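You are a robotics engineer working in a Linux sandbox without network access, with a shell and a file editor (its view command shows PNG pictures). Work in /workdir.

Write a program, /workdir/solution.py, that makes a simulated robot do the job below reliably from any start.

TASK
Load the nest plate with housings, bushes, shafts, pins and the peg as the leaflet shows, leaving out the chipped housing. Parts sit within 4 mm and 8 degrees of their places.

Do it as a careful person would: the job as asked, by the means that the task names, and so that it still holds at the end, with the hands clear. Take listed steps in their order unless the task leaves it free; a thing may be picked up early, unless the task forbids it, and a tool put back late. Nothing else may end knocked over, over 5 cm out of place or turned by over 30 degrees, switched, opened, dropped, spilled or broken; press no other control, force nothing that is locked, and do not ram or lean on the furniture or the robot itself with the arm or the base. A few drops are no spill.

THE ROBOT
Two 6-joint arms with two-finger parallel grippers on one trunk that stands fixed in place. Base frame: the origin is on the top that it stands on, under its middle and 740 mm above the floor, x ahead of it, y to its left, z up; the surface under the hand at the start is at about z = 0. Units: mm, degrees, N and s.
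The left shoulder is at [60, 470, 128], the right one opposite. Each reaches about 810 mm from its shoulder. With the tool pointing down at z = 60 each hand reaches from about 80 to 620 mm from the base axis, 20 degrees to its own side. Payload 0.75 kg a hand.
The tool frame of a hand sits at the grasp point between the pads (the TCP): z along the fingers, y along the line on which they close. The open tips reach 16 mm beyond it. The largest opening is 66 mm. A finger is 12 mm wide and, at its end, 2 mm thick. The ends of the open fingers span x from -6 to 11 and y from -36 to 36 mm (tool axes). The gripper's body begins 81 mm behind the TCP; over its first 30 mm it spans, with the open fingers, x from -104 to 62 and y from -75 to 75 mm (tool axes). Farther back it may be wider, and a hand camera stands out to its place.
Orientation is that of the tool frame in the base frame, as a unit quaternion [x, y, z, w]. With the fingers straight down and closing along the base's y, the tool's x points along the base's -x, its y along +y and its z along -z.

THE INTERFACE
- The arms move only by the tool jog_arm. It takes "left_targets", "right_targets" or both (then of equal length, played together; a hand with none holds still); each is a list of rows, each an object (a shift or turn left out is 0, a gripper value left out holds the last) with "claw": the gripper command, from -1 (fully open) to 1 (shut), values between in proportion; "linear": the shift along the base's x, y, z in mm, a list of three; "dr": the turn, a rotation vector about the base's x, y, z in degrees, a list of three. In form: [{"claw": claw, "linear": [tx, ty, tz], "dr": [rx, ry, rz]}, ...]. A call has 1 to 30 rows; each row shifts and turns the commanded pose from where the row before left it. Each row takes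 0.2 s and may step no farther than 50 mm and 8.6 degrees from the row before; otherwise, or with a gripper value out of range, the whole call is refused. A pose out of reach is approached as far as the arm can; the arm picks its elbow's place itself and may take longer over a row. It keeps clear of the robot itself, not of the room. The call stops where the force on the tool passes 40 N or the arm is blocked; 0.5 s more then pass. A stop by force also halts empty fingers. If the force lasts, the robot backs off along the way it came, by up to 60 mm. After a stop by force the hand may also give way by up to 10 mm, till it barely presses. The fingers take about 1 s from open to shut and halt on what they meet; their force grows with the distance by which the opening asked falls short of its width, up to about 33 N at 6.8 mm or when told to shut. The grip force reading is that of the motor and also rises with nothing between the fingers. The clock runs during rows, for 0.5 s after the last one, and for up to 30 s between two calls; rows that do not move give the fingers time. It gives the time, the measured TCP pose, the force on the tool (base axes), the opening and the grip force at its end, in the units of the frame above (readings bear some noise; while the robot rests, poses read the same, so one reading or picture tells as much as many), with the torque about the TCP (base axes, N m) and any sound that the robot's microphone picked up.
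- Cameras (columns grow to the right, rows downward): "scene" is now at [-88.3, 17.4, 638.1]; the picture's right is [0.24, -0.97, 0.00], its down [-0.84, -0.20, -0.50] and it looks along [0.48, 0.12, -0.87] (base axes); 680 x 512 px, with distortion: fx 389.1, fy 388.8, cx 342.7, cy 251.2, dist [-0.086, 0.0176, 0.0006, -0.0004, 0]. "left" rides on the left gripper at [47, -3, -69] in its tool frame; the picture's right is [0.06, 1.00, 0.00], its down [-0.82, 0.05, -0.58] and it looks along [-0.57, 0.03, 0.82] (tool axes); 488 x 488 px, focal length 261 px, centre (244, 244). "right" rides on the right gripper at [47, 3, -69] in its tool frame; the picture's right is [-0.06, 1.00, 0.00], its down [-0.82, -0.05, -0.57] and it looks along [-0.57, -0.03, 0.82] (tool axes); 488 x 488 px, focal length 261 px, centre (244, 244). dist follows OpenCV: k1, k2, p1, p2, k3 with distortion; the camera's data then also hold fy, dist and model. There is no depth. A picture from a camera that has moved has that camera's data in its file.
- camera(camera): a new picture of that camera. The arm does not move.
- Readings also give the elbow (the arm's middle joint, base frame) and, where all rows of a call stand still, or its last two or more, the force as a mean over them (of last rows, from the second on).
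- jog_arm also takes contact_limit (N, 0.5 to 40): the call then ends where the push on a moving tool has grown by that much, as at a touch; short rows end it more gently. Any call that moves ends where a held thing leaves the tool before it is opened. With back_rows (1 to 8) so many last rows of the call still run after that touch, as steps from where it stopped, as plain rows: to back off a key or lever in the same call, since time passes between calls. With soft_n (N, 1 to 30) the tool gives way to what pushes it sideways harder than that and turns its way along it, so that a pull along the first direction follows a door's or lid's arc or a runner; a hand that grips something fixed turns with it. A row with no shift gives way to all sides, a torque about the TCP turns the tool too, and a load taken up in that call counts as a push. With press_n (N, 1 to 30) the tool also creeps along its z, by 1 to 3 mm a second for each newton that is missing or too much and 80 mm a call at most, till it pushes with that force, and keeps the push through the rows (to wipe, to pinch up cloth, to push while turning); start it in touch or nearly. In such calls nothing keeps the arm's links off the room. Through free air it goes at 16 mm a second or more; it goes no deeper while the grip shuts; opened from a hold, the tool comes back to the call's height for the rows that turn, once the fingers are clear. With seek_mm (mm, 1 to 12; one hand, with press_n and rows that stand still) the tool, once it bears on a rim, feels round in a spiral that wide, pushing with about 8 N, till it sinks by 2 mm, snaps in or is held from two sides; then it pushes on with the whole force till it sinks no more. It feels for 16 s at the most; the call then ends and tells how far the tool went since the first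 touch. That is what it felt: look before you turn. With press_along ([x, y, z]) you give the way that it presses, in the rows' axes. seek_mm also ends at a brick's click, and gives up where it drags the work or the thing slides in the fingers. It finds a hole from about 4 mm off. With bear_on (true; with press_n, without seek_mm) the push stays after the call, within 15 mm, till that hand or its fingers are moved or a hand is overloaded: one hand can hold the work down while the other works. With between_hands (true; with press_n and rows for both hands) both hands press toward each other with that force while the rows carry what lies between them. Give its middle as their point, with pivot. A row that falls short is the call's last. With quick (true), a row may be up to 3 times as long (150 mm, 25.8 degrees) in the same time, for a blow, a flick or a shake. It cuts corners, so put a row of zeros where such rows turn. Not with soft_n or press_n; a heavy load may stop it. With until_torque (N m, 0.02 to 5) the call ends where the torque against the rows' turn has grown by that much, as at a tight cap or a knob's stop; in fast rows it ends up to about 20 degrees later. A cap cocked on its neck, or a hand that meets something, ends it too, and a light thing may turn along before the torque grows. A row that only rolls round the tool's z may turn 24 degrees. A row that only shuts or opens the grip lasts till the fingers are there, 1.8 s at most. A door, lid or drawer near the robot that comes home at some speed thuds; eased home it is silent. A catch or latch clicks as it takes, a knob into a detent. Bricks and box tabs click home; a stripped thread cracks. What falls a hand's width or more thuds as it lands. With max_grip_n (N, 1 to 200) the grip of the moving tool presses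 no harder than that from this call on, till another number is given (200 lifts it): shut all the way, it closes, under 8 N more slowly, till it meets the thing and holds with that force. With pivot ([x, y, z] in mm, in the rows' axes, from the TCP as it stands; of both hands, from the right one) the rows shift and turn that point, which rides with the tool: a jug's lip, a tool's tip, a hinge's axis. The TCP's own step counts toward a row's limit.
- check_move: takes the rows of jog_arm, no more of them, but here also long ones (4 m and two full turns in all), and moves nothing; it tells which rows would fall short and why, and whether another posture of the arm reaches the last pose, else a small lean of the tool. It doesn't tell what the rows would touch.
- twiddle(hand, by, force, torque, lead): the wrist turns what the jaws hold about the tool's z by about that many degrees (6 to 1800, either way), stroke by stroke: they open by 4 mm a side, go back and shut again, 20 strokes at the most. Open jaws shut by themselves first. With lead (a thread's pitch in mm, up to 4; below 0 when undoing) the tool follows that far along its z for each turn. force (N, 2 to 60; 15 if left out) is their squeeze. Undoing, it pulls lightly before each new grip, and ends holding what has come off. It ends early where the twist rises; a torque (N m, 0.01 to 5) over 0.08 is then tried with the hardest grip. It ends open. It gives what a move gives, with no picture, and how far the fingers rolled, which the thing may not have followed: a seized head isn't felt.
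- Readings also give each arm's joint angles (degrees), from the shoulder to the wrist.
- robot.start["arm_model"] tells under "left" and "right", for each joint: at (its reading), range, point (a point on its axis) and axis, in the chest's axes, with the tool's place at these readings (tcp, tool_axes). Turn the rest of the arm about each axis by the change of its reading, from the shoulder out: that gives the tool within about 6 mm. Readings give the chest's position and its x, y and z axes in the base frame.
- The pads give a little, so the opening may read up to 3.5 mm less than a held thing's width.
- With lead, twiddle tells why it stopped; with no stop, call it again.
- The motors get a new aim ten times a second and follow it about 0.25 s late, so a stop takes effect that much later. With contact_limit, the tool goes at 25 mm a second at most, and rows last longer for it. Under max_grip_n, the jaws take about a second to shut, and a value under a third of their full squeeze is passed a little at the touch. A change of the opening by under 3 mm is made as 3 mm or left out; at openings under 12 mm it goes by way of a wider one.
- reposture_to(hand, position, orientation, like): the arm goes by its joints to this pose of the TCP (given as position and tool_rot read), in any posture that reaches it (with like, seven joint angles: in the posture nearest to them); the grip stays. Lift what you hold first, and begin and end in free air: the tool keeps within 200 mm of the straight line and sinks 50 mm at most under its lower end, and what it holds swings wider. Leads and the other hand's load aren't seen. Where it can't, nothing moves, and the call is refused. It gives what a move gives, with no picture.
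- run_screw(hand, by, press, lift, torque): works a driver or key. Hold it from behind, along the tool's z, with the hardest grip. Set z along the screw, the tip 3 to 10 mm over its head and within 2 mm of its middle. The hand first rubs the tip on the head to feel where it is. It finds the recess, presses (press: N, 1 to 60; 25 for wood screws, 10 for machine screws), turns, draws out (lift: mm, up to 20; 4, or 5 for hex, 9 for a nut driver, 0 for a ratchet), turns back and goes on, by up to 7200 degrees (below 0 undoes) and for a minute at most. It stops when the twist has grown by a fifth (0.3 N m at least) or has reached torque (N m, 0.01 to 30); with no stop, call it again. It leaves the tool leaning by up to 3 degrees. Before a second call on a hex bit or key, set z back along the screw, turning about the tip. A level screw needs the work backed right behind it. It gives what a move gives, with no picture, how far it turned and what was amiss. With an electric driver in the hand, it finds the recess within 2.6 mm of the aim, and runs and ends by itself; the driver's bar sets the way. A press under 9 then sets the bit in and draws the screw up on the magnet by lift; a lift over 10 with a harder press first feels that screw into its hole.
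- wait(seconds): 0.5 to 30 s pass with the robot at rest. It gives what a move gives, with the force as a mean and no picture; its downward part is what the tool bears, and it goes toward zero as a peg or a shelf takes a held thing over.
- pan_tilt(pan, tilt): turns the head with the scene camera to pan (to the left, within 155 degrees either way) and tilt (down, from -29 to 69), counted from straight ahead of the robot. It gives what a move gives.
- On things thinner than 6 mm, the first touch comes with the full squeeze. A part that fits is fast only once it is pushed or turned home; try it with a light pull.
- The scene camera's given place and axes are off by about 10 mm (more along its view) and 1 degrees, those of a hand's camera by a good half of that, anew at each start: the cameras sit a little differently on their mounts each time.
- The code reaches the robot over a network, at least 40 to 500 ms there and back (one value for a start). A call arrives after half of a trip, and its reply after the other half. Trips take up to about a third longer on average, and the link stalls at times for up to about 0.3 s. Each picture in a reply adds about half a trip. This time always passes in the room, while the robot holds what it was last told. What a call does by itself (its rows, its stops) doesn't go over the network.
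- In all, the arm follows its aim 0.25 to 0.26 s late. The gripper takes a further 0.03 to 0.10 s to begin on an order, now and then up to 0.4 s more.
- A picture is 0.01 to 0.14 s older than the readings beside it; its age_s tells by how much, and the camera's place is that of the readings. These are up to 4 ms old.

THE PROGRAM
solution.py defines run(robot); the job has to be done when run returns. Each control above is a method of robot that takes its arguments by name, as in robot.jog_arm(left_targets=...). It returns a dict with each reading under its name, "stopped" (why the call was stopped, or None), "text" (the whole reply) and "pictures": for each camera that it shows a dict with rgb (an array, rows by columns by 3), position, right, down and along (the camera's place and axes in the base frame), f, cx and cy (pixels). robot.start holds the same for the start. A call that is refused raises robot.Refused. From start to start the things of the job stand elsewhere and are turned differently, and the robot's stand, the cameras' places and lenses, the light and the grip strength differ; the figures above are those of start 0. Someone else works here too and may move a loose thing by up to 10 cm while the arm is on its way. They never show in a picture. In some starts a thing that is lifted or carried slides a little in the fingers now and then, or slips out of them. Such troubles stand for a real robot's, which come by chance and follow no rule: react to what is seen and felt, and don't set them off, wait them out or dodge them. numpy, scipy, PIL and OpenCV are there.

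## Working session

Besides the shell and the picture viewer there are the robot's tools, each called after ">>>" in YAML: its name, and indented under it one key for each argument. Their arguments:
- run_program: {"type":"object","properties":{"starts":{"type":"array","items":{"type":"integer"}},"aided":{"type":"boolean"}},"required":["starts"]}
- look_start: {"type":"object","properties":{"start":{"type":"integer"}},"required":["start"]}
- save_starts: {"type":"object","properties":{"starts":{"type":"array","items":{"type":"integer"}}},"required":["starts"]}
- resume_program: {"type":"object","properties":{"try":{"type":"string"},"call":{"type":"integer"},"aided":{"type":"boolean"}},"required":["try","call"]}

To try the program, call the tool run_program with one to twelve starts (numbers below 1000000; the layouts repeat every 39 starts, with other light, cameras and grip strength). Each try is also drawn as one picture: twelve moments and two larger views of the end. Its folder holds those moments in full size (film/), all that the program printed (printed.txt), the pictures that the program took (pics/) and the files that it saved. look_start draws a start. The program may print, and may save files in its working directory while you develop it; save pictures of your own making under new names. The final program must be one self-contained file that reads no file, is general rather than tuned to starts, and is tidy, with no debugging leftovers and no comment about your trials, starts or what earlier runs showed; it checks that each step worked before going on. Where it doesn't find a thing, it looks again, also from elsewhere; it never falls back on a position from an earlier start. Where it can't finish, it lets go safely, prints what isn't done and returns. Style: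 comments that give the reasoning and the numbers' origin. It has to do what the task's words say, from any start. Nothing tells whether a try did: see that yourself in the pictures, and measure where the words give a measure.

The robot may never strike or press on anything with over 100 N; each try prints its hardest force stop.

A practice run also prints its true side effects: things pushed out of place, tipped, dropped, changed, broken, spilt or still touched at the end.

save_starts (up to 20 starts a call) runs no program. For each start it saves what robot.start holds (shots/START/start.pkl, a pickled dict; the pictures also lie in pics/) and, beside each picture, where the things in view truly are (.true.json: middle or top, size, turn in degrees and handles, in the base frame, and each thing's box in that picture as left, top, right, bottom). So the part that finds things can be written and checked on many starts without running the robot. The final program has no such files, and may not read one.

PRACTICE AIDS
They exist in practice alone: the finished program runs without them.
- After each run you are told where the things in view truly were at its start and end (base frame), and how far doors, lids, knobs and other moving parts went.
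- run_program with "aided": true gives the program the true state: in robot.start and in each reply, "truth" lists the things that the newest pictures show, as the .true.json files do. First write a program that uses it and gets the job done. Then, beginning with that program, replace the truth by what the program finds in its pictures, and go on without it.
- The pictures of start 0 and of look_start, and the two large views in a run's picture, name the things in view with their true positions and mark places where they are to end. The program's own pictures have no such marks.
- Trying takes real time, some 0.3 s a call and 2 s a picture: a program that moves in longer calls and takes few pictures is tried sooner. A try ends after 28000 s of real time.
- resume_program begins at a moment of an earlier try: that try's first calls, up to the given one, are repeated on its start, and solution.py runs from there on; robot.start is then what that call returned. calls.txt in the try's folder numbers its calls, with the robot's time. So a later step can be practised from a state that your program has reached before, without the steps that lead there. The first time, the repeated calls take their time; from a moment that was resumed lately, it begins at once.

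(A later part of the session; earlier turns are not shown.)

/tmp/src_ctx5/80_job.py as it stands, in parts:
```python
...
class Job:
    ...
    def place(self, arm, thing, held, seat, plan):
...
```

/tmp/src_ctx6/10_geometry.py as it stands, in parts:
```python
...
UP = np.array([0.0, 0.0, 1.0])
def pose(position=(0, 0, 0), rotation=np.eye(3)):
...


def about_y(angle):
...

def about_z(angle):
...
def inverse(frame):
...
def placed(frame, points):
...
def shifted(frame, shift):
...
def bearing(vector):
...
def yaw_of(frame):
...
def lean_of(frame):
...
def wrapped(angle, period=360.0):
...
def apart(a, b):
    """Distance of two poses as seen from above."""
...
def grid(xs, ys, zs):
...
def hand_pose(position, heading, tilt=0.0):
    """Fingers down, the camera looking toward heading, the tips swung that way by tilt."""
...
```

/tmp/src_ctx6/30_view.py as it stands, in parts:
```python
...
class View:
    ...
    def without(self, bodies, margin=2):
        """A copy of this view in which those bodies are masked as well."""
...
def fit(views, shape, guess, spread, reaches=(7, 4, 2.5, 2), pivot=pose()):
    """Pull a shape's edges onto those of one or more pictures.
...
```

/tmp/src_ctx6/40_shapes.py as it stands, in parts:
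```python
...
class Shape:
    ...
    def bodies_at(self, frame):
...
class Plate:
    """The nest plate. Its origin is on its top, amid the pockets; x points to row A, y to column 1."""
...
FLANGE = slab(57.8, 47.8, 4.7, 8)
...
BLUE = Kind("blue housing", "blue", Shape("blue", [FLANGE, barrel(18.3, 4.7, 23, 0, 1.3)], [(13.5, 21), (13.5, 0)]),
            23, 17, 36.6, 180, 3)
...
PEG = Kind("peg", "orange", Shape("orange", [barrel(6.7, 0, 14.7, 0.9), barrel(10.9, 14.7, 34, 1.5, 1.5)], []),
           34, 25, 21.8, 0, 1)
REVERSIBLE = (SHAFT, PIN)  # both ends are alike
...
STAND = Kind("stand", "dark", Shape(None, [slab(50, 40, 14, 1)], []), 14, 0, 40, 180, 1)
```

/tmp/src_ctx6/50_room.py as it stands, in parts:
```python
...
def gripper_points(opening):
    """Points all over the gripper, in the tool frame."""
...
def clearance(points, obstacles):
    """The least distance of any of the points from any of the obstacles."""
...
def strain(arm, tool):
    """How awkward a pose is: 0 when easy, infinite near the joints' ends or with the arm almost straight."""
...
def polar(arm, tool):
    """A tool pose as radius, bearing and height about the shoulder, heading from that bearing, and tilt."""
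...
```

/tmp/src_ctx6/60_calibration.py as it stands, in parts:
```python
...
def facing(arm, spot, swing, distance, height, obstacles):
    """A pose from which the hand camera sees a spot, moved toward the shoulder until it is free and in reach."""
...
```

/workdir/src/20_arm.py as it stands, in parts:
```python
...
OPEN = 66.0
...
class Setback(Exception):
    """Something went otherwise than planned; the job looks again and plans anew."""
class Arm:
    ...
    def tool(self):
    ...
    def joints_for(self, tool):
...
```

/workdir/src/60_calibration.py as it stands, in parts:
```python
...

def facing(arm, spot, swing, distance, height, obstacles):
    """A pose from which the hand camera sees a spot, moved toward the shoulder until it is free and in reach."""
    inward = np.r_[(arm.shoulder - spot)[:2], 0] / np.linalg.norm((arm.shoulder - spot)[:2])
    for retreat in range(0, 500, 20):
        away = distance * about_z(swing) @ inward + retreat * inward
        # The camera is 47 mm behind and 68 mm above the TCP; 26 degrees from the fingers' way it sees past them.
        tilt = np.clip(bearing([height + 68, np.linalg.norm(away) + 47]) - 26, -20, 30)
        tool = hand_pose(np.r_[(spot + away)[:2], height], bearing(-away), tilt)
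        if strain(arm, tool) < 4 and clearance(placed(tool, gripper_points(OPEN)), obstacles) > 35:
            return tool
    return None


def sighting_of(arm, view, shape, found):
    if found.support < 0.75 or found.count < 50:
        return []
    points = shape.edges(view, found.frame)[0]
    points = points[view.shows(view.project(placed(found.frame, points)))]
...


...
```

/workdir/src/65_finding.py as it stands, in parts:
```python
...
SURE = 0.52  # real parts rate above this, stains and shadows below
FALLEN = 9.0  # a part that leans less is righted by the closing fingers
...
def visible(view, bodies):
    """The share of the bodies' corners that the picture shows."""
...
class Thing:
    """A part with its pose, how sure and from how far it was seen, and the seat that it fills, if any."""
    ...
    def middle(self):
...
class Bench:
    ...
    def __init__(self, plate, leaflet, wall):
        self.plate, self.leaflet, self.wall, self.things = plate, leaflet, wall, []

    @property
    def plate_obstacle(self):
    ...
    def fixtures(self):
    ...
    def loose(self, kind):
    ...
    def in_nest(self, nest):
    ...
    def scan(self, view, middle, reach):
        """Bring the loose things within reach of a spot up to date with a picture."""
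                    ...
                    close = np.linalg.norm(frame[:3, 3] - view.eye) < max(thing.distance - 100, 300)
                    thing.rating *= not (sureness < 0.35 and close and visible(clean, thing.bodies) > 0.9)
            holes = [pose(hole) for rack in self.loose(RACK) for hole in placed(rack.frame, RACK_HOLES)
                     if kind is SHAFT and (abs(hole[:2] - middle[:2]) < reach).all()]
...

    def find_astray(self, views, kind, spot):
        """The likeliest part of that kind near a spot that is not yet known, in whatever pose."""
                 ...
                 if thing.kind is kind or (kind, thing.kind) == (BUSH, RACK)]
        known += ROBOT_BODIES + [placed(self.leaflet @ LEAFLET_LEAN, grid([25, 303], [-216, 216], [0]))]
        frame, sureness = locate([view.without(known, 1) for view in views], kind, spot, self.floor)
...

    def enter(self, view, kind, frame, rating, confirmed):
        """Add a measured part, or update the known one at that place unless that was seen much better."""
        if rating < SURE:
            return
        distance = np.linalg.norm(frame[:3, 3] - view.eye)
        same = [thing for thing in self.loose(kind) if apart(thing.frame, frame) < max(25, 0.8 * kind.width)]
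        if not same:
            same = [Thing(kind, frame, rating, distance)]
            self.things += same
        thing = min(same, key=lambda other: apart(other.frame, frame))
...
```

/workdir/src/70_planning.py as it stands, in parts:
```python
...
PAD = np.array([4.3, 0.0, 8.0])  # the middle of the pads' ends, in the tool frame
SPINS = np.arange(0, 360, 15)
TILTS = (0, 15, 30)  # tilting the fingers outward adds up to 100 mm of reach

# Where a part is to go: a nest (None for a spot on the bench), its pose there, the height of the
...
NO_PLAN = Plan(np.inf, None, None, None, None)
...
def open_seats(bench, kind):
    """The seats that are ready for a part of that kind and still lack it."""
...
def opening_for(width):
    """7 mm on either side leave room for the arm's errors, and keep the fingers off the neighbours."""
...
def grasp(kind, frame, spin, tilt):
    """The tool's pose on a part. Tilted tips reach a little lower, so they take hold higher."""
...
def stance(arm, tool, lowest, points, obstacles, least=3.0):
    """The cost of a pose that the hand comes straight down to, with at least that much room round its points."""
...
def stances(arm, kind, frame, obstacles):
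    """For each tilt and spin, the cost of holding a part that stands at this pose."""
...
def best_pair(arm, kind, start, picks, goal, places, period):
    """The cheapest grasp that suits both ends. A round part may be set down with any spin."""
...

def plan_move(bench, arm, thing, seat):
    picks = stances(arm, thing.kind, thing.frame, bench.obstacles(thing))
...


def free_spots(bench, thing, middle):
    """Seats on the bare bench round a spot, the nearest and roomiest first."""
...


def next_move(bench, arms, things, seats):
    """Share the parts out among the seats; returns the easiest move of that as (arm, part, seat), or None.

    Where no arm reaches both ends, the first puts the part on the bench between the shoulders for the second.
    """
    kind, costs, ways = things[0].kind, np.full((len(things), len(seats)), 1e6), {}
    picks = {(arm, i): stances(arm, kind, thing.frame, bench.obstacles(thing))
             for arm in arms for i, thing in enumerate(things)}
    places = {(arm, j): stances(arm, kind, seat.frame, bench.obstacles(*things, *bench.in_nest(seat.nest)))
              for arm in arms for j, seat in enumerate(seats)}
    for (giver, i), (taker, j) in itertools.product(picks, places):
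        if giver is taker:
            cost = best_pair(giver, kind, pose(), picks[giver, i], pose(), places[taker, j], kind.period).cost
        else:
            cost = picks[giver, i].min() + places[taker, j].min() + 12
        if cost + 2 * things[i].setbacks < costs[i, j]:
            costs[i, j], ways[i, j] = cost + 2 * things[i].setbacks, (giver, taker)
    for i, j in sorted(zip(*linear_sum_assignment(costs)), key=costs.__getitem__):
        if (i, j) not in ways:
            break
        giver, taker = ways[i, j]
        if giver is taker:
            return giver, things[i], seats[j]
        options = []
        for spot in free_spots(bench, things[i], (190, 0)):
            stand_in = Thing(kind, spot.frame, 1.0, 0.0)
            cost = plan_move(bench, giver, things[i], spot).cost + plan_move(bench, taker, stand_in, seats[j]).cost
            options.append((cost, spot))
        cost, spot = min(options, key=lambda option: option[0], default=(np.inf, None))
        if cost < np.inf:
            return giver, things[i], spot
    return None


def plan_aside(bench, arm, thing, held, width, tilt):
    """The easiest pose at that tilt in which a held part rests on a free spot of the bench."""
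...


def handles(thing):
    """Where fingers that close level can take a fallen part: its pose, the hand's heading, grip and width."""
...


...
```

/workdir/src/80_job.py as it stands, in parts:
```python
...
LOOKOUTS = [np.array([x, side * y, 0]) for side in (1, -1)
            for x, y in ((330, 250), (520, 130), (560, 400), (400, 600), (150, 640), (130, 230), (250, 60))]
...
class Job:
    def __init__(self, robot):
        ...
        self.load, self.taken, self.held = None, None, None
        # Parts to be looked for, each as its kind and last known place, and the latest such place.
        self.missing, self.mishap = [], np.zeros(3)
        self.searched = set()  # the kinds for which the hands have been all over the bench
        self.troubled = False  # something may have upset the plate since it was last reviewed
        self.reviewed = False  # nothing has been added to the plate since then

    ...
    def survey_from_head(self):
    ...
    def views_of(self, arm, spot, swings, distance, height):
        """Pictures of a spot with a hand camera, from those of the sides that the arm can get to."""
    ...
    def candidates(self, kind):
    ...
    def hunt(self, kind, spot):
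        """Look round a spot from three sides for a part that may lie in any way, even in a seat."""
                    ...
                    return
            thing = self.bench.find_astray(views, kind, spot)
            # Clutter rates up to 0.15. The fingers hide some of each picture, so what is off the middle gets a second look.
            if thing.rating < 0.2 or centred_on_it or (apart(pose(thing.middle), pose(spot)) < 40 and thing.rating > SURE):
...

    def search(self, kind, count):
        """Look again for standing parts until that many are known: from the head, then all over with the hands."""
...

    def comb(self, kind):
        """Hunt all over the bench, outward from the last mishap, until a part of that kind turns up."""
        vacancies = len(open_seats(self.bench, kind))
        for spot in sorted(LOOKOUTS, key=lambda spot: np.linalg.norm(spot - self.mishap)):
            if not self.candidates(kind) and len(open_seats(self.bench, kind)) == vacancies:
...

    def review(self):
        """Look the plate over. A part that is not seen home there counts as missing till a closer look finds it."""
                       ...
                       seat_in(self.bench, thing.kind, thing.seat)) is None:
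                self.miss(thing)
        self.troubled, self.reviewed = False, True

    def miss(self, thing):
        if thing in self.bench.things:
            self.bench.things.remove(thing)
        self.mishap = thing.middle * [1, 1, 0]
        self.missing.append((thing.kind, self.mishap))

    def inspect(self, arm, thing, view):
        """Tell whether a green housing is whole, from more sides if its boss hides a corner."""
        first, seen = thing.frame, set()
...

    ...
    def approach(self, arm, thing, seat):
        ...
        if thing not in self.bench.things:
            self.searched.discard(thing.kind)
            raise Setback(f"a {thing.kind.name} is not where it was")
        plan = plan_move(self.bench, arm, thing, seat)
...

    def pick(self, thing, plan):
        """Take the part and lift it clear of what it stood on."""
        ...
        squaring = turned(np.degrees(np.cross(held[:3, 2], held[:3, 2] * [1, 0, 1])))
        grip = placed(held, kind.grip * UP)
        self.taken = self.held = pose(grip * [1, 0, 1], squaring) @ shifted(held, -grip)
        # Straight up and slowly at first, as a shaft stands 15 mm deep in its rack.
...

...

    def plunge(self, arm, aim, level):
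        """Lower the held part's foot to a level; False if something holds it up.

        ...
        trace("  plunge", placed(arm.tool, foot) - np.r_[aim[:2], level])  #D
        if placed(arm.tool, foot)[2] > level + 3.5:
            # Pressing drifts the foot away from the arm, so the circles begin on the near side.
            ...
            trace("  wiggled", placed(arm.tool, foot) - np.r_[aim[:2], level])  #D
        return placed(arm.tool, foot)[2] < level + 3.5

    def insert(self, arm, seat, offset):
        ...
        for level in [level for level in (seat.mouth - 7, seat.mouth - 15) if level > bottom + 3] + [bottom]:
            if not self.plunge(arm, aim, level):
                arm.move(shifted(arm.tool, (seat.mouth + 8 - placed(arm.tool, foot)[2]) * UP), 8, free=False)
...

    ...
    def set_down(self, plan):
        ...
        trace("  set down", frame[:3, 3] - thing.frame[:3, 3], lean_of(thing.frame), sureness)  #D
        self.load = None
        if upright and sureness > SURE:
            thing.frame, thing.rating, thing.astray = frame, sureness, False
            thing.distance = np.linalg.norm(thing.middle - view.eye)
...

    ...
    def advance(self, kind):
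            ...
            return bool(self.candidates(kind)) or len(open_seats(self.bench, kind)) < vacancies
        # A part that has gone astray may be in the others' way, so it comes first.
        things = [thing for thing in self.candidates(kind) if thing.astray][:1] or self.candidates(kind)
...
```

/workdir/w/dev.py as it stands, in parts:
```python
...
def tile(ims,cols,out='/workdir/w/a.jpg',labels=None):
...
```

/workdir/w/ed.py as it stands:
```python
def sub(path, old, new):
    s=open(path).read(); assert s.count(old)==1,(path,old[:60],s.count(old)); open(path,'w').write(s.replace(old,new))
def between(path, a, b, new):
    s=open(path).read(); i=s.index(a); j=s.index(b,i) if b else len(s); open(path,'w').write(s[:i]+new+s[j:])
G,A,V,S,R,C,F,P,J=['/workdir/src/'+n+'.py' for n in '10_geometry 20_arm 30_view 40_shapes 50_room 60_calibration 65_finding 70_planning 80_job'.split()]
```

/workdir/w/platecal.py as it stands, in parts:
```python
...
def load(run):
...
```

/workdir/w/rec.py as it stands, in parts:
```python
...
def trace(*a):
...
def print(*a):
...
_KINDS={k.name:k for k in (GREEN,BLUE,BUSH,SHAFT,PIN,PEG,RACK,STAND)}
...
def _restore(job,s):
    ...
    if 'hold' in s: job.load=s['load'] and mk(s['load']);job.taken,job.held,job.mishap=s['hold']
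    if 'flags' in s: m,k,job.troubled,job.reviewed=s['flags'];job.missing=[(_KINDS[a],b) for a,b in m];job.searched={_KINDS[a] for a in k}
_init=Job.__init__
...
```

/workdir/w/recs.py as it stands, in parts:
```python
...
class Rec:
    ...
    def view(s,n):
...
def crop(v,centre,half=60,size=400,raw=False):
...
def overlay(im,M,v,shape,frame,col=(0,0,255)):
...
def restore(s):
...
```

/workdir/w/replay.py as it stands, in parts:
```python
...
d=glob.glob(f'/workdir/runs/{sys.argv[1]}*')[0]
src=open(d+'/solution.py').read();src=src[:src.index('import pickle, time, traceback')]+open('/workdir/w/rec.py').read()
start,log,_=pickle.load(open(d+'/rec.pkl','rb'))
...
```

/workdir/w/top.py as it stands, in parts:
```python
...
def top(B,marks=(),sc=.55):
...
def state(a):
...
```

View /workdir/w/a.jpg

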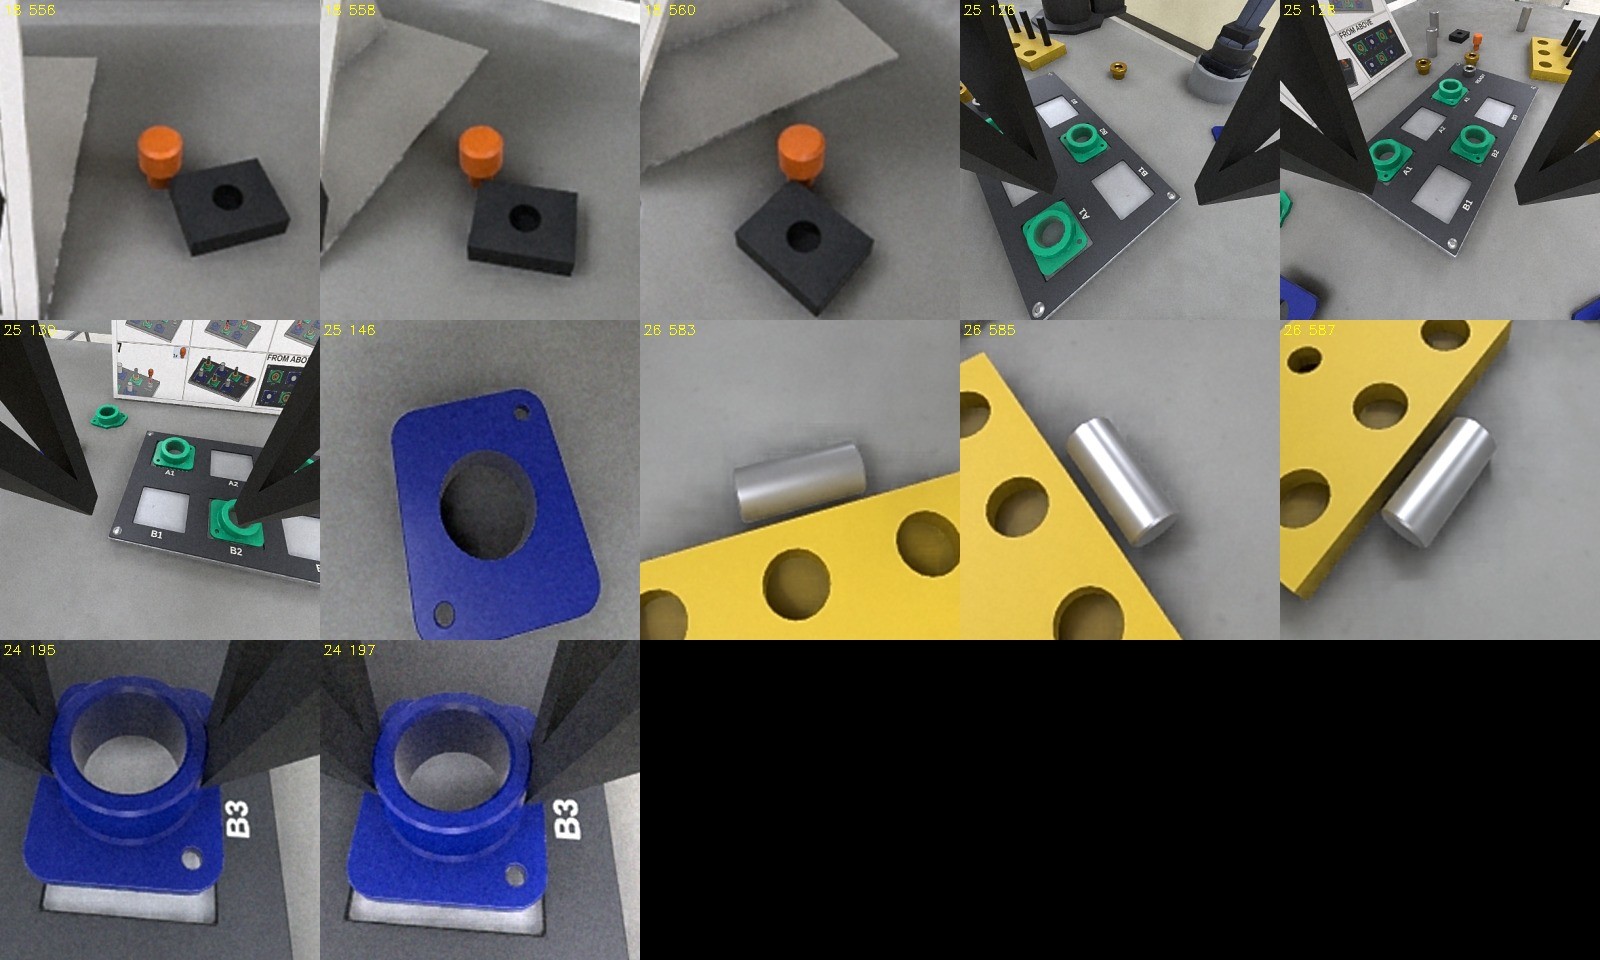

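```bash
cd /workdir && python3 w/sm.py 017_start24 163 182 | cut -c1-110; python3 w/sm.py 017_start24 263 290 | cut -c1-110; python3 - <<'EOF'
import re,glob,collections,numpy as np
D=collections.defaultdict(list);W=collections.Counter()
for d in sorted(glob.glob('/workdir/runs/01[67]*')):
    cur=None
    for l in open(d+'/trace.txt'):
        m=re.match(r'\[(\d+)\] +(.*)',l)
        if not m: continue
        t=m.group(2)
        m=re.match(r'(green|blue|bush|shaft|pin|peg)( housing)? (left|right).*-> (.*)',t)
        if m: cur=m.group(1);last=None
        elif t.startswith(('plunge','wiggled')): last=float(t.strip(']').split()[-1]);W[cur]+=t[0]=='w'
        elif t.startswith('seen') and cur and last is not None: D[cur].append(last);cur=None
for k in D: print(k,len(D[k]),W[k],np.percentile(D[k],[0,10,50,90,100]))
EOF
```

```text
== 017_start24
164 held [0.2 -0.1 0.1 0.1 0.5 -0.1] 0.99 122
164 seat [2. 0.4 -0.] 0.66 32
166 held [0.1 -0.1 0.4 0.1 0.4 -0.1] 0.98 121
166 seat [1.7 0.3 -0.] 0.54 24
168 held [0.2 -0.1 0.3 0.1 0.5 -0.1] 0.98 121
168 seat [1.5 0. -0.1] 0.70 23
172 descend 3 [-0.1 -0.5 4.3]
173 plunge [0.4 0.4 4.1]
174 wiggled [0.1 1.8 4.1]
177 held [-0. -0.2 0.6 0.1 0.4 -0.] 0.98 121
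177 seat [1.6 0.5 0.1] 0.56 25
179 held [0. -0.2 0.7 0.1 0.4 -0.] 0.98 121
179 seat [1.3 0.1 -0.1] 0.83 23
182 descend 3 [0.4 -0.5 1.8]
== 017_start24
263 review 3
263 seen green housing B2 [-0.8 -0.9 0.5 -0. 0. -0.] 0.82 [0.8 1. 1.]
263 seen green housing A3 [-0.5 -1.3 -0.2 0. 0.1 1.1] 0.78 [0.7 1. 0.6]
263 seen green housing A1 [-0.9 -0.5 0.2 0. -0. 0.2] 0.79 [0.6 1. 0.7]
263 seen blue housing B1 [-0.5 -1.1 0.2 -0. -0. 0.2] 0.86 [1. 0.7 0.5]
263 seen blue housing A2 [-0.5 -1.5 -0.3 -0.1 0.1 -0.3] 0.87 [1. 0.9 1.]
263 blue housing right [285.2 4.3] -> B3
266 plan 6.51 [529.3 64.6 43.4 3.2 0.] [522.8 63.9 39.2 11.4 0.]
268 close look [-1.9 -0.1 -0.] 0.83
269 descend 1 [-0.9 0.1 0.1]
270 grasp miss [0.4 0.3 1.]
271 width 35.90
275 held [-0.8 0. 1.8 -0.5 -0. 0.1] 0.96 126
275 seat [0.2 0.3 -0.1] 1.00 32
277 held [-0.8 -0. 1.7 -0.5 -0.1 0.1] 0.94 124
277 seat [0.1 0.3 0.5] 1.00 21
279 held [-0.4 0. 1. -0.4 0.5 -0.] 0.89 126
279 seat [-0.1 0. 0.7] 0.91 22
280 descend 1 [-0.2 0.3 -0.]
281 plunge [-0.1 -0.9 1.5]
285 seat [0. 0.9 -0.2] 1.00 41
285 seen blue housing B3 [-1. -0.3 0. -0. 0.1 -0.8] 0.87 [1.]
285 bush right [368. -295.9] -> A3
287 plan 1.88 [353.7 30.4 28.6 -0.4 15.] [566.3 55.8 48.3 4.4 15.]
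289 close look [0.6 0.5 0.1] 0.71
290 descend 1 [-0.3 0.5 -0.1]
green 40 0 [-0.2   0.18  1.1   2.34  3.4 ]
blue 40 8 [0.6  1.2  1.75 2.91 4.6 ]
bush 26 2 [-0.9  -0.65 -0.1   1.15  1.4 ]
shaft 14 0 [0.3  0.73 1.   1.67 2.4 ]
pin 19 1 [-0.1   0.28  1.    1.58  2.3 ]
peg 7 2 [0.3  0.72 1.3  1.72 1.9 ]
```

```bash
cd /workdir && cat > /tmp/a.py <<'EOF'
exec(open('/workdir/w/top.py').read().split("if __name__")[0])
R=Rec('017_start24');S=pickle.load(open(R.dir+'/states.pkl','rb'));print(sorted(S))
s=state('017_start24:221');arms,B=restore(s);held=s['hold'][1]
print(placed(B.plate,Plate.NESTS['B3']),yaw_of(B.plate),[(t.seat,t.frame[:3,3]) for t in B.things if t.seat])
ims=[]
for n in (164,166,168,177,179,195,197):
    v=R.view(n);T=R.log[n-1][2]['truth'];T=T if isinstance(T,list) else sum(T.values(),[])
    f=v.tool@held;t=min(T,key=lambda t:np.linalg.norm(t['centre']-placed(f,[0,0,11.5])))
    print(n,v.side,placed(f,[0,0,11.5]),yaw_of(f).round(1),lean_of(f).round(1),t['centre'],t['yaw'],t['tilt'],arms[0].joints_for(v.tool).round())
    im,M=crop(v,placed(B.plate,Plate.NESTS['B3']),130,520);w=v.without(BLUE.shape.bodies_at(f),3)
    overlay(im,M,w,Plate(['B3']),B.plate);fo=fit([w],Plate(['B3']),B.plate,[2, 2, 0.3, 0.1, 0.1, 0.3], (5, 3, 2, 2));overlay(im,M,w,Plate(['B3']),fo.frame,(0,255,0));ims.append(im)
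tile(ims[:3],3)
for n in range(169,176): r=R.log[n-1][2];print(n,r['left_position'],r['left_wrist_force'])
EOF
OMP_NUM_THREADS=1 python3 /tmp/a.py; grep -n "calibrated" runs/017_start24/trace.txt
```

```text
[34, 36, 60, 84, 108, 129, 153, 221, 231, 237, 249, 257, 263, 285, 306, 321, 330, 336, 353, 378, 389]
[289.09  -4.76  16.  ] 0.2448859387901873 [('B2', array([289.99,  79.43,  14.5 ])), ('A3', array([377.31,  -3.4 ,  14.13])), ('A1', array([374.23, 166.53,  13.28])), ('B1', array([288.96, 164.93,  13.5 ])), ('A2', array([375.61,  82.28,  13.94]))]
164 left [289.62  -3.98 104.58] -90.2 4.7 [280.0, -9.0, 101.0] -90.0 1 [-65.  37.  54.   0.  89.  25.]
166 left [291.05  -3.97  55.26] -90.1 4.4 [282.0, -9.0, 51.0] -90.0 1 [-65.  39.  60.   0.  82.  25.]
168 left [291.22  -4.4   40.7 ] -89.8 5.1 [283.0, -9.0, 37.0] -90.0 0 [-65.  40.  62.  -0.  78.  25.]
177 left [290.46  -4.92  59.69] -89.8 5.4 [282.0, -10.0, 56.0] -90.0 1 [-65.  39.  61.  -0.  81.  25.]
179 left [290.04  -4.61  43.54] -90.0 5.1 [281.0, -9.0, 39.0] -90.0 1 [-65.  39.  63.   0.  79.  25.]
195 left [292.17  -4.64  56.81] -89.9 4.6 [283.0, -10.0, 54.0] -90.0 0 [-65.  39.  60.   0.  82.  25.]
197 left [290.43  -5.25  42.19] -90.0 4.3 [282.0, -10.0, 38.0] -90.0 1 [-65.  40.  61.   0.  80.  25.]
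169 [282.5, -8.8, 47.9] [0.5, -2.4, 1.1]
170 [282.3, -9.0, 46.7] [-0.8, 0.4, 1.2]
171 [282.4, -9.1, 46.5] [-1.0, 1.9, 0.1]
172 [282.8, -9.5, 46.3] [-0.8, 0.6, 0.6]
173 [283.0, -9.6, 45.9] [0.6, -1.8, 9.1]
174 [282.9, -8.3, 45.9] [0.5, 0.6, 6.0]
175 [283.1, -9.5, 54.0] [0.2, -0.2, -2.5]
2:[28] calibrated [331.9  80.8] 0.24 [('l', 1), ('l', 1), ('l', 1), ('l', 1), ('l', 1), ('l', 0), ('r', 1), ('r', 1), ('r', 1), ('r', 1), ('r', 1), ('r', 0)]
```

View /workdir/w/a.jpg

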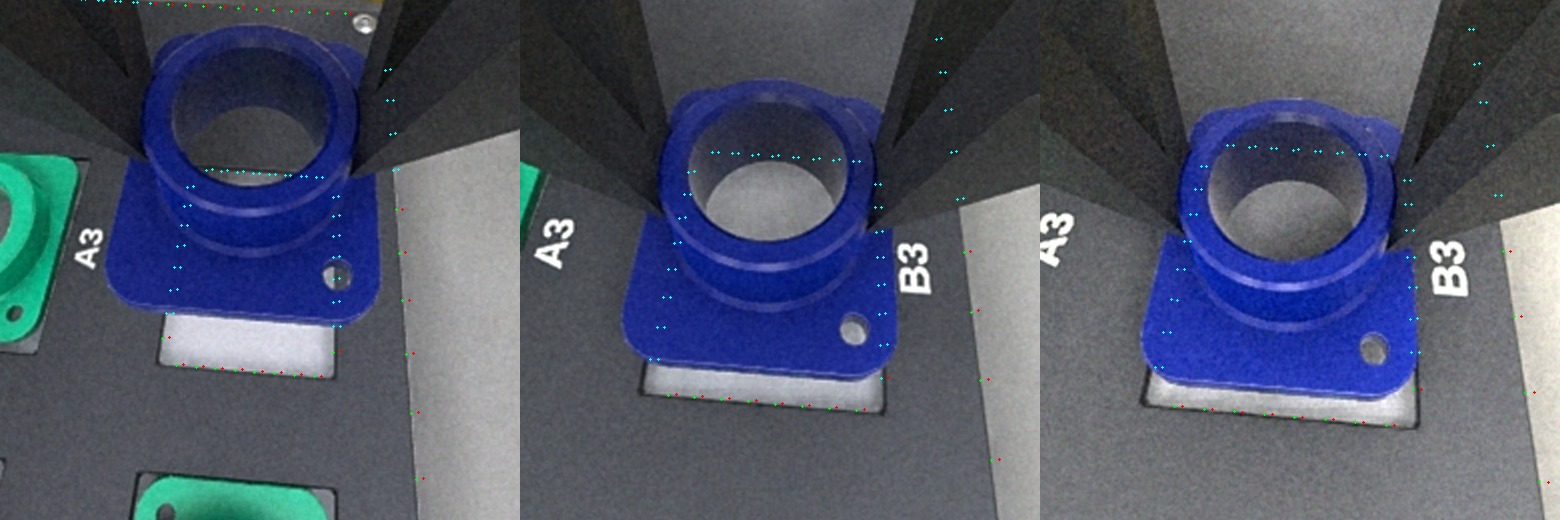

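```bash
cd /workdir && cat > /tmp/a.py <<'EOF'
exec(open('/workdir/w/top.py').read().split("if __name__")[0])
arms,B=restore(state('017_start18:560'));t=B.loose(PEG)[0];arm=arms[1]
print(B.leaflet[:3,3],yaw_of(B.leaflet),t.frame[:3,3],B.loose(STAND)[0].frame[:3,3])
pts=gripper_points(opening_for(PEG.width))
for tilt in TILTS:
    print(tilt,[(int(s),round(float(strain(arm,g)),1),round(float(clearance(placed(g,pts),B.fixtures))),round(float(clearance(placed(g,pts),B.loose(STAND)[0].obstacles)),1)) for s in SPINS for g in [grasp(PEG,t.frame,s,tilt)] if strain(arm,g)<np.inf])
import json
names=collections.Counter()
for f in glob.glob('shots/*/pics/*scene.true.json'):
    j=json.load(open(f));j=j if isinstance(j,list) else j['things']
    names.update({x['name'] for x in j})
print(names)
EOF
OMP_NUM_THREADS=1 python3 /tmp/a.py; OMP_NUM_THREADS=1 python3 w/cr.py 017_start23:576-588:530,58,20:110
```

```text
[472.91  71.82   0.  ] -3.686448327244502 [ 553.09 -191.63    0.01] [ 532.64 -225.2    -0.01]
0 [(0, 1.9, 0, 3.5), (15, 1.9, 0, 4.8), (30, 1.9, 0, 8.8), (45, 1.9, 0, 13.3), (60, 2.0, 0, 11.5), (75, 2.0, 0, 7.3), (90, 2.1, 0, 3.9), (105, 2.2, 0, 3.5), (120, 2.3, 0, 3.5), (135, 2.5, 0, 3.5), (150, 2.7, 0, 3.5), (165, 3.1, 0, 3.5), (180, 3.4, 0, 3.5), (225, 3.8, 0, 13.3), (240, 3.3, 0, 11.5), (255, 3.0, 0, 7.3), (270, 2.7, 0, 3.9), (285, 2.4, 0, 3.5), (300, 2.2, 0, 3.5), (315, 2.1, 0, 3.5), (330, 2.0, 0, 3.5), (345, 2.0, 0, 3.5)]
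15 [(0, 0.1, 0, 3.2), (15, 0.0, 0, 6.2), (30, 0.0, 0, 10.6), (45, 0.1, 0, 14.5), (60, 0.2, 0, 12.8), (75, 0.4, 0, 8.8), (90, 0.8, 0, 4.8), (105, 1.5, 0, 3.2), (120, 2.8, 0, 3.2), (135, 4.9, 0, 3.2), (285, 4.6, 0, 5.9), (300, 2.5, 0, 3.2), (315, 1.4, 0, 3.2), (330, 0.7, 0, 3.2), (345, 0.3, 0, 3.2)]
30 [(0, 0.6, 0, 4.2), (15, 0.2, 0, 8.4), (30, 0.0, 0, 10.6), (45, 0.3, 0, 14.1), (60, 0.8, 0, 12.9), (75, 1.2, 0, 9.9), (90, 1.5, 0, 6.8), (105, 1.9, 0, 3.6), (120, 3.8, 0, 3.4), (300, 3.4, 0, 3.4), (315, 1.6, 0, 3.4), (330, 1.2, 0, 3.4), (345, 1.0, 0, 3.4)]
Counter({'steel shaft': 39, 'flanged bush': 39, 'printed housing': 39, 'ready peg': 39, 'thick pin': 39, 'leaflet': 1, 'chipped housing': 1})
```

View /workdir/w/a.jpg

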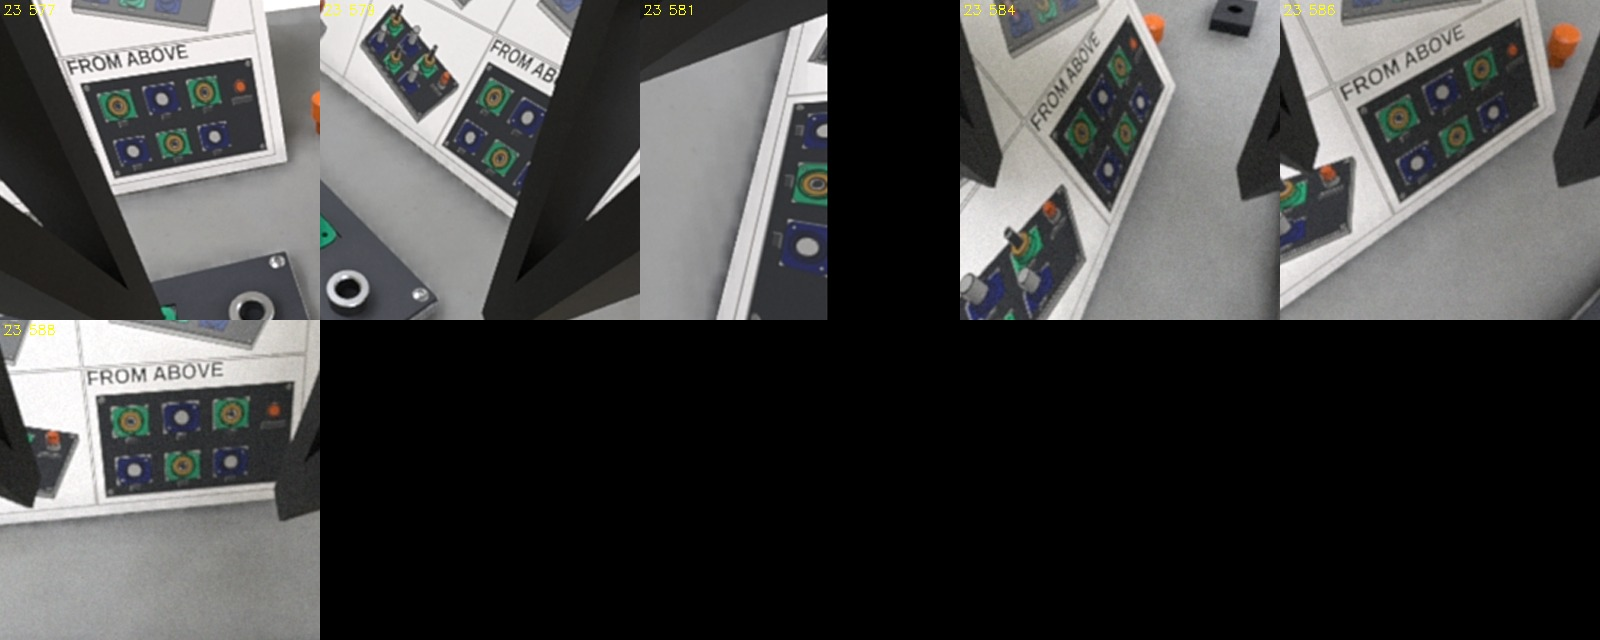

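```bash
cd /workdir && python3 - <<'EOF'
exec(open('/workdir/w/ed.py').read())
between(C,'def facing','def sighting_of','''def facing(arm, spot, swing, distance, height, obstacles):
    """A pose from which the hand camera sees a spot, moved toward or from the shoulder until it is free and in reach."""
    inward = np.r_[(arm.shoulder - spot)[:2], 0] / np.linalg.norm((arm.shoulder - spot)[:2])
    for retreat in sorted(range(480, -161, -20), key=abs):
        away = distance * about_z(swing) @ inward + retreat * inward
        # Close to the shoulder the hand has to go beyond the spot and look back under itself.
        sense = 1 if away @ inward > -0.5 * np.linalg.norm(away) else -1
        # The camera is 47 mm behind and 68 mm above the TCP; 26 degrees from the fingers' way it sees past them.
        dip = bearing([height + 68, sense * np.linalg.norm(away) + 47])
        tool = hand_pose(np.r_[(spot + away)[:2], height], bearing(-sense * away), np.clip(dip - 26, -35, 30))
        if dip > -20 and strain(arm, tool) < 4 and clearance(placed(tool, gripper_points(OPEN)), obstacles) > 35:
            return tool
    return None


''')
sub(F,'grid([25, 303], [-216, 216], [0])','grid([6, 303], [-216, 216], [0])')
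sub(F,'''        self.plate, self.leaflet, self.wall, self.things = plate, leaflet, wall, []
''','''        self.plate, self.leaflet, self.wall, self.things = plate, leaflet, wall, []
        self.mirages = []  # what seemed to be there from afar, and was not from close by
''')
sub(F,'''                    thing.rating *= not (sureness < 0.35 and close and visible(clean, thing.bodies) > 0.9)
''','''                    if sureness < 0.35 and close and visible(clean, thing.bodies) > 0.9:
                        thing.rating = 0.0
                        self.mirages.append(thing)
''')
sub(F,'''        if rating < SURE:
            return
        distance = np.linalg.norm(frame[:3, 3] - view.eye)
''','''        distance = np.linalg.norm(frame[:3, 3] - view.eye)
        refuted = any(other.kind is kind and apart(other.frame, frame) < 20 for other in self.mirages)
        if rating < SURE or (refuted and distance > 300):
            return
''')
sub(P,'''TILTS = (0, 15, 30)  # tilting the fingers outward adds up to 100 mm of reach
''','''# Tilting the fingers outward adds up to 100 mm of reach. The last three only serve to get round an
# obstacle on the bench; with them the camera would not see both a held part and its seat.
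TILTS = (0, 15, 30, 45, -15, -30)
''')
between(P,'def plan_move','def free_spots','''def seat_stances(bench, arm, kind, seat, movers):
    costs = stances(arm, kind, seat.frame, bench.obstacles(*movers, *bench.in_nest(seat.nest)))
    if seat.nest:
        costs[3:] = np.inf
    return costs


def plan_move(bench, arm, thing, seat):
    picks = stances(arm, thing.kind, thing.frame, bench.obstacles(thing))
    places = seat_stances(bench, arm, thing.kind, seat, [thing])
    return best_pair(arm, thing.kind, thing.frame, picks, seat.frame, places, seat.nest and thing.kind.period)


''')
between(P,'def next_move','def plan_aside','''def next_move(bench, arms, things, seats):
    """Share the parts out among the seats; returns the easiest move of that as (arm, part, seat), or None.

    Where no one grasp suits both ends, the part is put on the bench, to be taken anew by the same or the other arm.
    """
    kind, costs, ways = things[0].kind, np.full((len(things), len(seats)), 1e6), {}
    picks = {(arm, i): stances(arm, kind, thing.frame, bench.obstacles(thing))
             for arm in arms for i, thing in enumerate(things)}
    places = {(arm, j): seat_stances(bench, arm, kind, seat, things) for arm in arms for j, seat in enumerate(seats)}
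    for (giver, i), (taker, j) in itertools.product(picks, places):
        direct = best_pair(giver, kind, pose(), picks[giver, i], pose(), places[taker, j], kind.period).cost
        relayed = picks[giver, i].min() + places[taker, j].min() + 12
        for cost, second in ((direct if giver is taker else np.inf, None), (relayed, taker)):
            if cost + 2 * things[i].setbacks < costs[i, j]:
                costs[i, j], ways[i, j] = cost + 2 * things[i].setbacks, (giver, second)
    for i, j in sorted(zip(*linear_sum_assignment(costs)), key=costs.__getitem__):
        if (i, j) not in ways:
            break
        giver, taker = ways[i, j]
        if taker is None:
            return giver, things[i], seats[j]
        options = []
        for spot in free_spots(bench, things[i], (190, 0) if taker is not giver else (330, giver.shoulder[1] / 2)):
            stand_in = Thing(kind, spot.frame, 1.0, 0.0)
            cost = plan_move(bench, giver, things[i], spot).cost + plan_move(bench, taker, stand_in, seats[j]).cost
            options.append((cost, spot))
        cost, spot = min(options, key=lambda option: option[0], default=(np.inf, None))
        if cost < np.inf:
            return giver, things[i], spot
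    return None


''')
between(P,'def handles',None,'''def handles(thing, goal):
    """Where level fingers can take a fallen part to bring it to the lean goal.

    Yields the part's pose, the hand's heading, the grip's height on the part, the width there,
    and the part's lean toward that heading.
    """
    kind, frame, slack = thing.kind, thing.frame, np.sin(np.radians(FALLEN))
    if kind.period and lean_of(frame) > 45:
        # The flange would bar the way to the boss, so it is taken itself, across either pair of its sides.
        length, width, thickness = np.ptp(FLANGE, axis=0)
        ways = [(frame, bearing(frame[:3, axis]) + turn, thickness / 2, across)
                for axis, across in enumerate((length, width)) for turn in (90, -90) if abs(frame[2, axis]) < slack]
    else:
        ends, grips = [frame], [kind.grip]
        if kind in REVERSIBLE:
            ends, grips = [frame, frame @ pose(kind.height * UP, about_y(180))], [kind.grip, kind.height - 10]
        ways = [(end, bearing(end[:3, 2]) + spin, grip, kind.width) for end in ends for grip in grips for spin in SPINS
                if abs(np.linalg.norm(end[:2, 2]) * np.sin(np.radians(spin))) < slack]
    for end, heading, grip, width in ways:
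        yield end, heading, grip, width, bearing([end[2, 2], end[:3, 2] @ about_z(heading)[:, 0]])
    if goal == 90 and abs(lean_of(frame) - 90) < 25 and not kind.period and kind.height < OPEN - 6:
        # What has rolled up against something can still be taken away by its two ends.
        for turn in (90, -90):
            yield frame, bearing(frame[:3, 2]) + turn, kind.height / 2, kind.height, 90


def plan_righting(bench, arms, thing):
    """How to stand a fallen part up on the bench or, if no grasp allows that, to lay it where one will.

    The hand tips by the change of the part's lean between taking it and setting it down; beyond
    -40 and 50 degrees its cameras would touch the bench. A housing let go at 30 degrees falls upright.
    """
    obstacles = bench.obstacles(thing)
    for goal in (0, 30, 90) if thing.kind.period else (0, 90):
        picks = []
        for arm, handle, end_tilt in itertools.product(arms, handles(thing, goal), range(-40, 51, 10)):
            frame, heading, grip, width, lean = handle
            points = gripper_points(opening_for(width))
            for tilt in {end_tilt - wrapped(lean - side * goal) for side in (1, -1)}:
                # The tips reach 7 to 9 mm below the pads; they must still get past the part's middle.
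                for rise in (0, 2, 4, 5.5, 8) if -46 < tilt < 56 else ():
                    tool = hand_pose(placed(frame, grip * UP) + rise * UP, heading, tilt) @ pose(-PAD)
                    cost = (stance(arm, tool, 0, points, obstacles, 1.5) + (tilt ** 2 + end_tilt ** 2) / 900
                            + rise ** 2 / 5 + abs(grip - thing.kind.grip) / 6)
                    picks += [(cost, arm, tool, frame, width, end_tilt)] * int(cost < np.inf)
        for _, arm, tool, frame, width, end_tilt in sorted(picks, key=lambda pick: pick[0]):
            plan = plan_aside(bench, arm, thing, inverse(tool) @ frame, width, end_tilt)
            if plan.cost < np.inf:
                thing.frame = frame
                return plan._replace(pick=tool)
    return NO_PLAN
''')
sub(J,'''        grip = placed(held, kind.grip * UP)
        self.taken = self.held = pose(grip * [1, 0, 1], squaring) @ shifted(held, -grip)''','''        middle = placed(held, kind.height / 2 * UP)
        self.taken = self.held = pose(middle * [1, 0, 1], squaring) @ shifted(held, -middle)''')
sub(J,'def plunge(self, arm, aim, level):\n        """Lower the held part\'s foot to a level; False if something holds it up.','def plunge(self, arm, aim, level, tolerance):\n        """Lower the held part\'s foot to a level; False if something holds it up by more than the tolerance.')
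sub(J,'if placed(arm.tool, foot)[2] > level + 3.5:','if placed(arm.tool, foot)[2] > level + 3.5:  ')
sub(J,'level + 3.5:  ','level + 3.5:')
sub(J,'return placed(arm.tool, foot)[2] < level + 3.5','return placed(arm.tool, foot)[2] < level + tolerance')
sub(J,'''            if not self.plunge(arm, aim, level):''','''            # At the bottom it is the floor that stops a part, and the arm's height may be 4 mm off.
            if not self.plunge(arm, aim, level, 6 if level == bottom else 3.5):''')
sub(J,'''        # Parts to be looked for, each as its kind and last known place, and the latest such place.
        self.missing, self.mishap = [], np.zeros(3)
        self.searched = set()  # the kinds for which the hands have been all over the bench
''','''        self.missing = []  # parts to be looked for, each as its kind and last known place
        self.mishap = None  # where a part fell that has not been found since
        self.searched = set()  # the kinds that have been searched for since one last went missing
''')
between(J,'    def search(self','    def review','''    def lacking(self, kind):
        return len(self.candidates(kind)) < len(open_seats(self.bench, kind))

    def search(self, kind):
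        """Look again until enough parts of a kind are known: from the head, then all over with the hands."""
        self.searched.add(kind)
        self.survey_from_head()
        if self.mishap is None:
            # A part that merely was overlooked stands upright, and one picture finds it.
            # Housings tend to lie on the left and the other parts on the right.
            spots = sorted(LOOKOUTS, key=lambda spot: (spot[1] > 0) != bool(kind.period))
            for spot in spots:
                if self.lacking(kind):
                    for view in self.views_of(self.arms[int(spot[1] < 0)], spot, [0], 60, 190):
                        self.bench.scan(view, spot[:2], 200)
        else:
            spots = sorted(LOOKOUTS, key=lambda spot: np.linalg.norm(spot - self.mishap))
        for spot in spots:
            if self.lacking(kind):
                self.hunt(kind, spot)

''')
between(J,'    def miss(self','    def inspect','''    def miss(self, thing):
        if thing in self.bench.things:
            self.bench.things.remove(thing)
        self.missing.append((thing.kind, thing.middle * [1, 1, 0]))
        self.searched.discard(thing.kind)

''')
sub(J,'''            self.searched.discard(thing.kind)
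            raise Setback(f"a {thing.kind.name} is not where it was")''','''            if self.lacking(thing.kind):
                self.miss(thing)
            raise Setback(f"a {thing.kind.name} is not where it was")''')
sub(J,'''        self.load = None
        self.miss(thing)
        arm.move''','''        self.load, self.mishap = None, thing.middle
        self.miss(thing)
        arm.move''')
sub(J,'''        else:
            self.miss(thing)

    # ---- the steps''','''        else:
            self.mishap = thing.middle
            self.miss(thing)

    # ---- the steps''')
between(J,'        vacancies = len(open_seats(self.bench, kind))\n        if len(self.candidates(kind)) < vacancies and','        # A part that has gone astray may','''        if not self.lacking(kind):
            self.mishap = None
        elif kind not in self.searched:
            self.search(kind)
            return True
        if not self.candidates(kind):
            return False
''')
sub(J,'''            thing = self.bench.find_astray(views, kind, spot)
''','''            if not views:
                return
            thing = self.bench.find_astray(views, kind, spot)
''')
r='/workdir/w/rec.py'
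sub(r,"flags=(","mirages=[(t.kind.name,t.frame) for t in b.mirages],flags=(")
sub(r,"    if 'flags' in s:","    job.bench.mirages=[Thing(_KINDS[k],f,0,0) for k,f in s.get('mirages',[])]\n    if 'flags' in s:")
EOF
cat > w/t16.py <<'EOF'
exec(open('/workdir/w/top.py').read().split("if __name__")[0])
import time
arms,B=restore(state('017_start18:560'))
t0=time.time();m=next_move(B,arms,B.loose(PEG),open_seats(B,PEG));p=plan_move(B,*m);print(m[0].side,m[2].nest,m[2].frame[:2,3],p.cost,polar(p.arm,p.pick),polar(p.arm,p.place),time.time()-t0)
for y in range(700,-701,-70):
    row=''
    for x in range(-50,701,50):
        s=np.array([x,y,0.]);arm=arms[int(y<0)]
        row+='#' if clearance(s[None]+UP,B.fixtures[:-1])<10 else str(sum(facing(arm,s,sw,50,150,B.obstacles()) is not None for sw in (-70,0,70)))
    print(f'{y:5d}',row)
arms,B=restore(state('017_start26:593'));t=[t for t in B.things if t.astray][0];p=plan_righting(B,arms,t);print(p.cost,p.width,polar(p.arm,p.pick),polar(p.arm,p.place))
EOF
OMP_NUM_THREADS=1 python3 w/t16.py
```

```text
right None [ 390. -295.] 8.153533777081233 [ 559.6    29.04   31.29 -149.06  -30.  ] [381.25  27.98  31.28   2.02 -30.  ] 2.775958299636841
  700 3333333333333333
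  630 3333333333333333
  560 3####33333333333
  490 #####33333333333
  420 #####33333333333
  350 33##333333333333
  280 33333333333#####
  210 33333333333#####
  140 33333333333#####
   70 33333333333#####
    0 ###3333333######
  -70 3333333333######
 -140 3333333333######
 -210 3333333333333333
 -280 3333333333333333
 -350 33##333333333333
 -420 #####33333333333
 -490 #####33333333333
 -560 3####33333333333
 -630 3333333333333333
 -700 3333333333333333
0.0018222079925594048 57 [299.09  46.52  18.52 -57.57 -20.  ] [392.24  45.64  18.81  -0.64 -20.  ]
```

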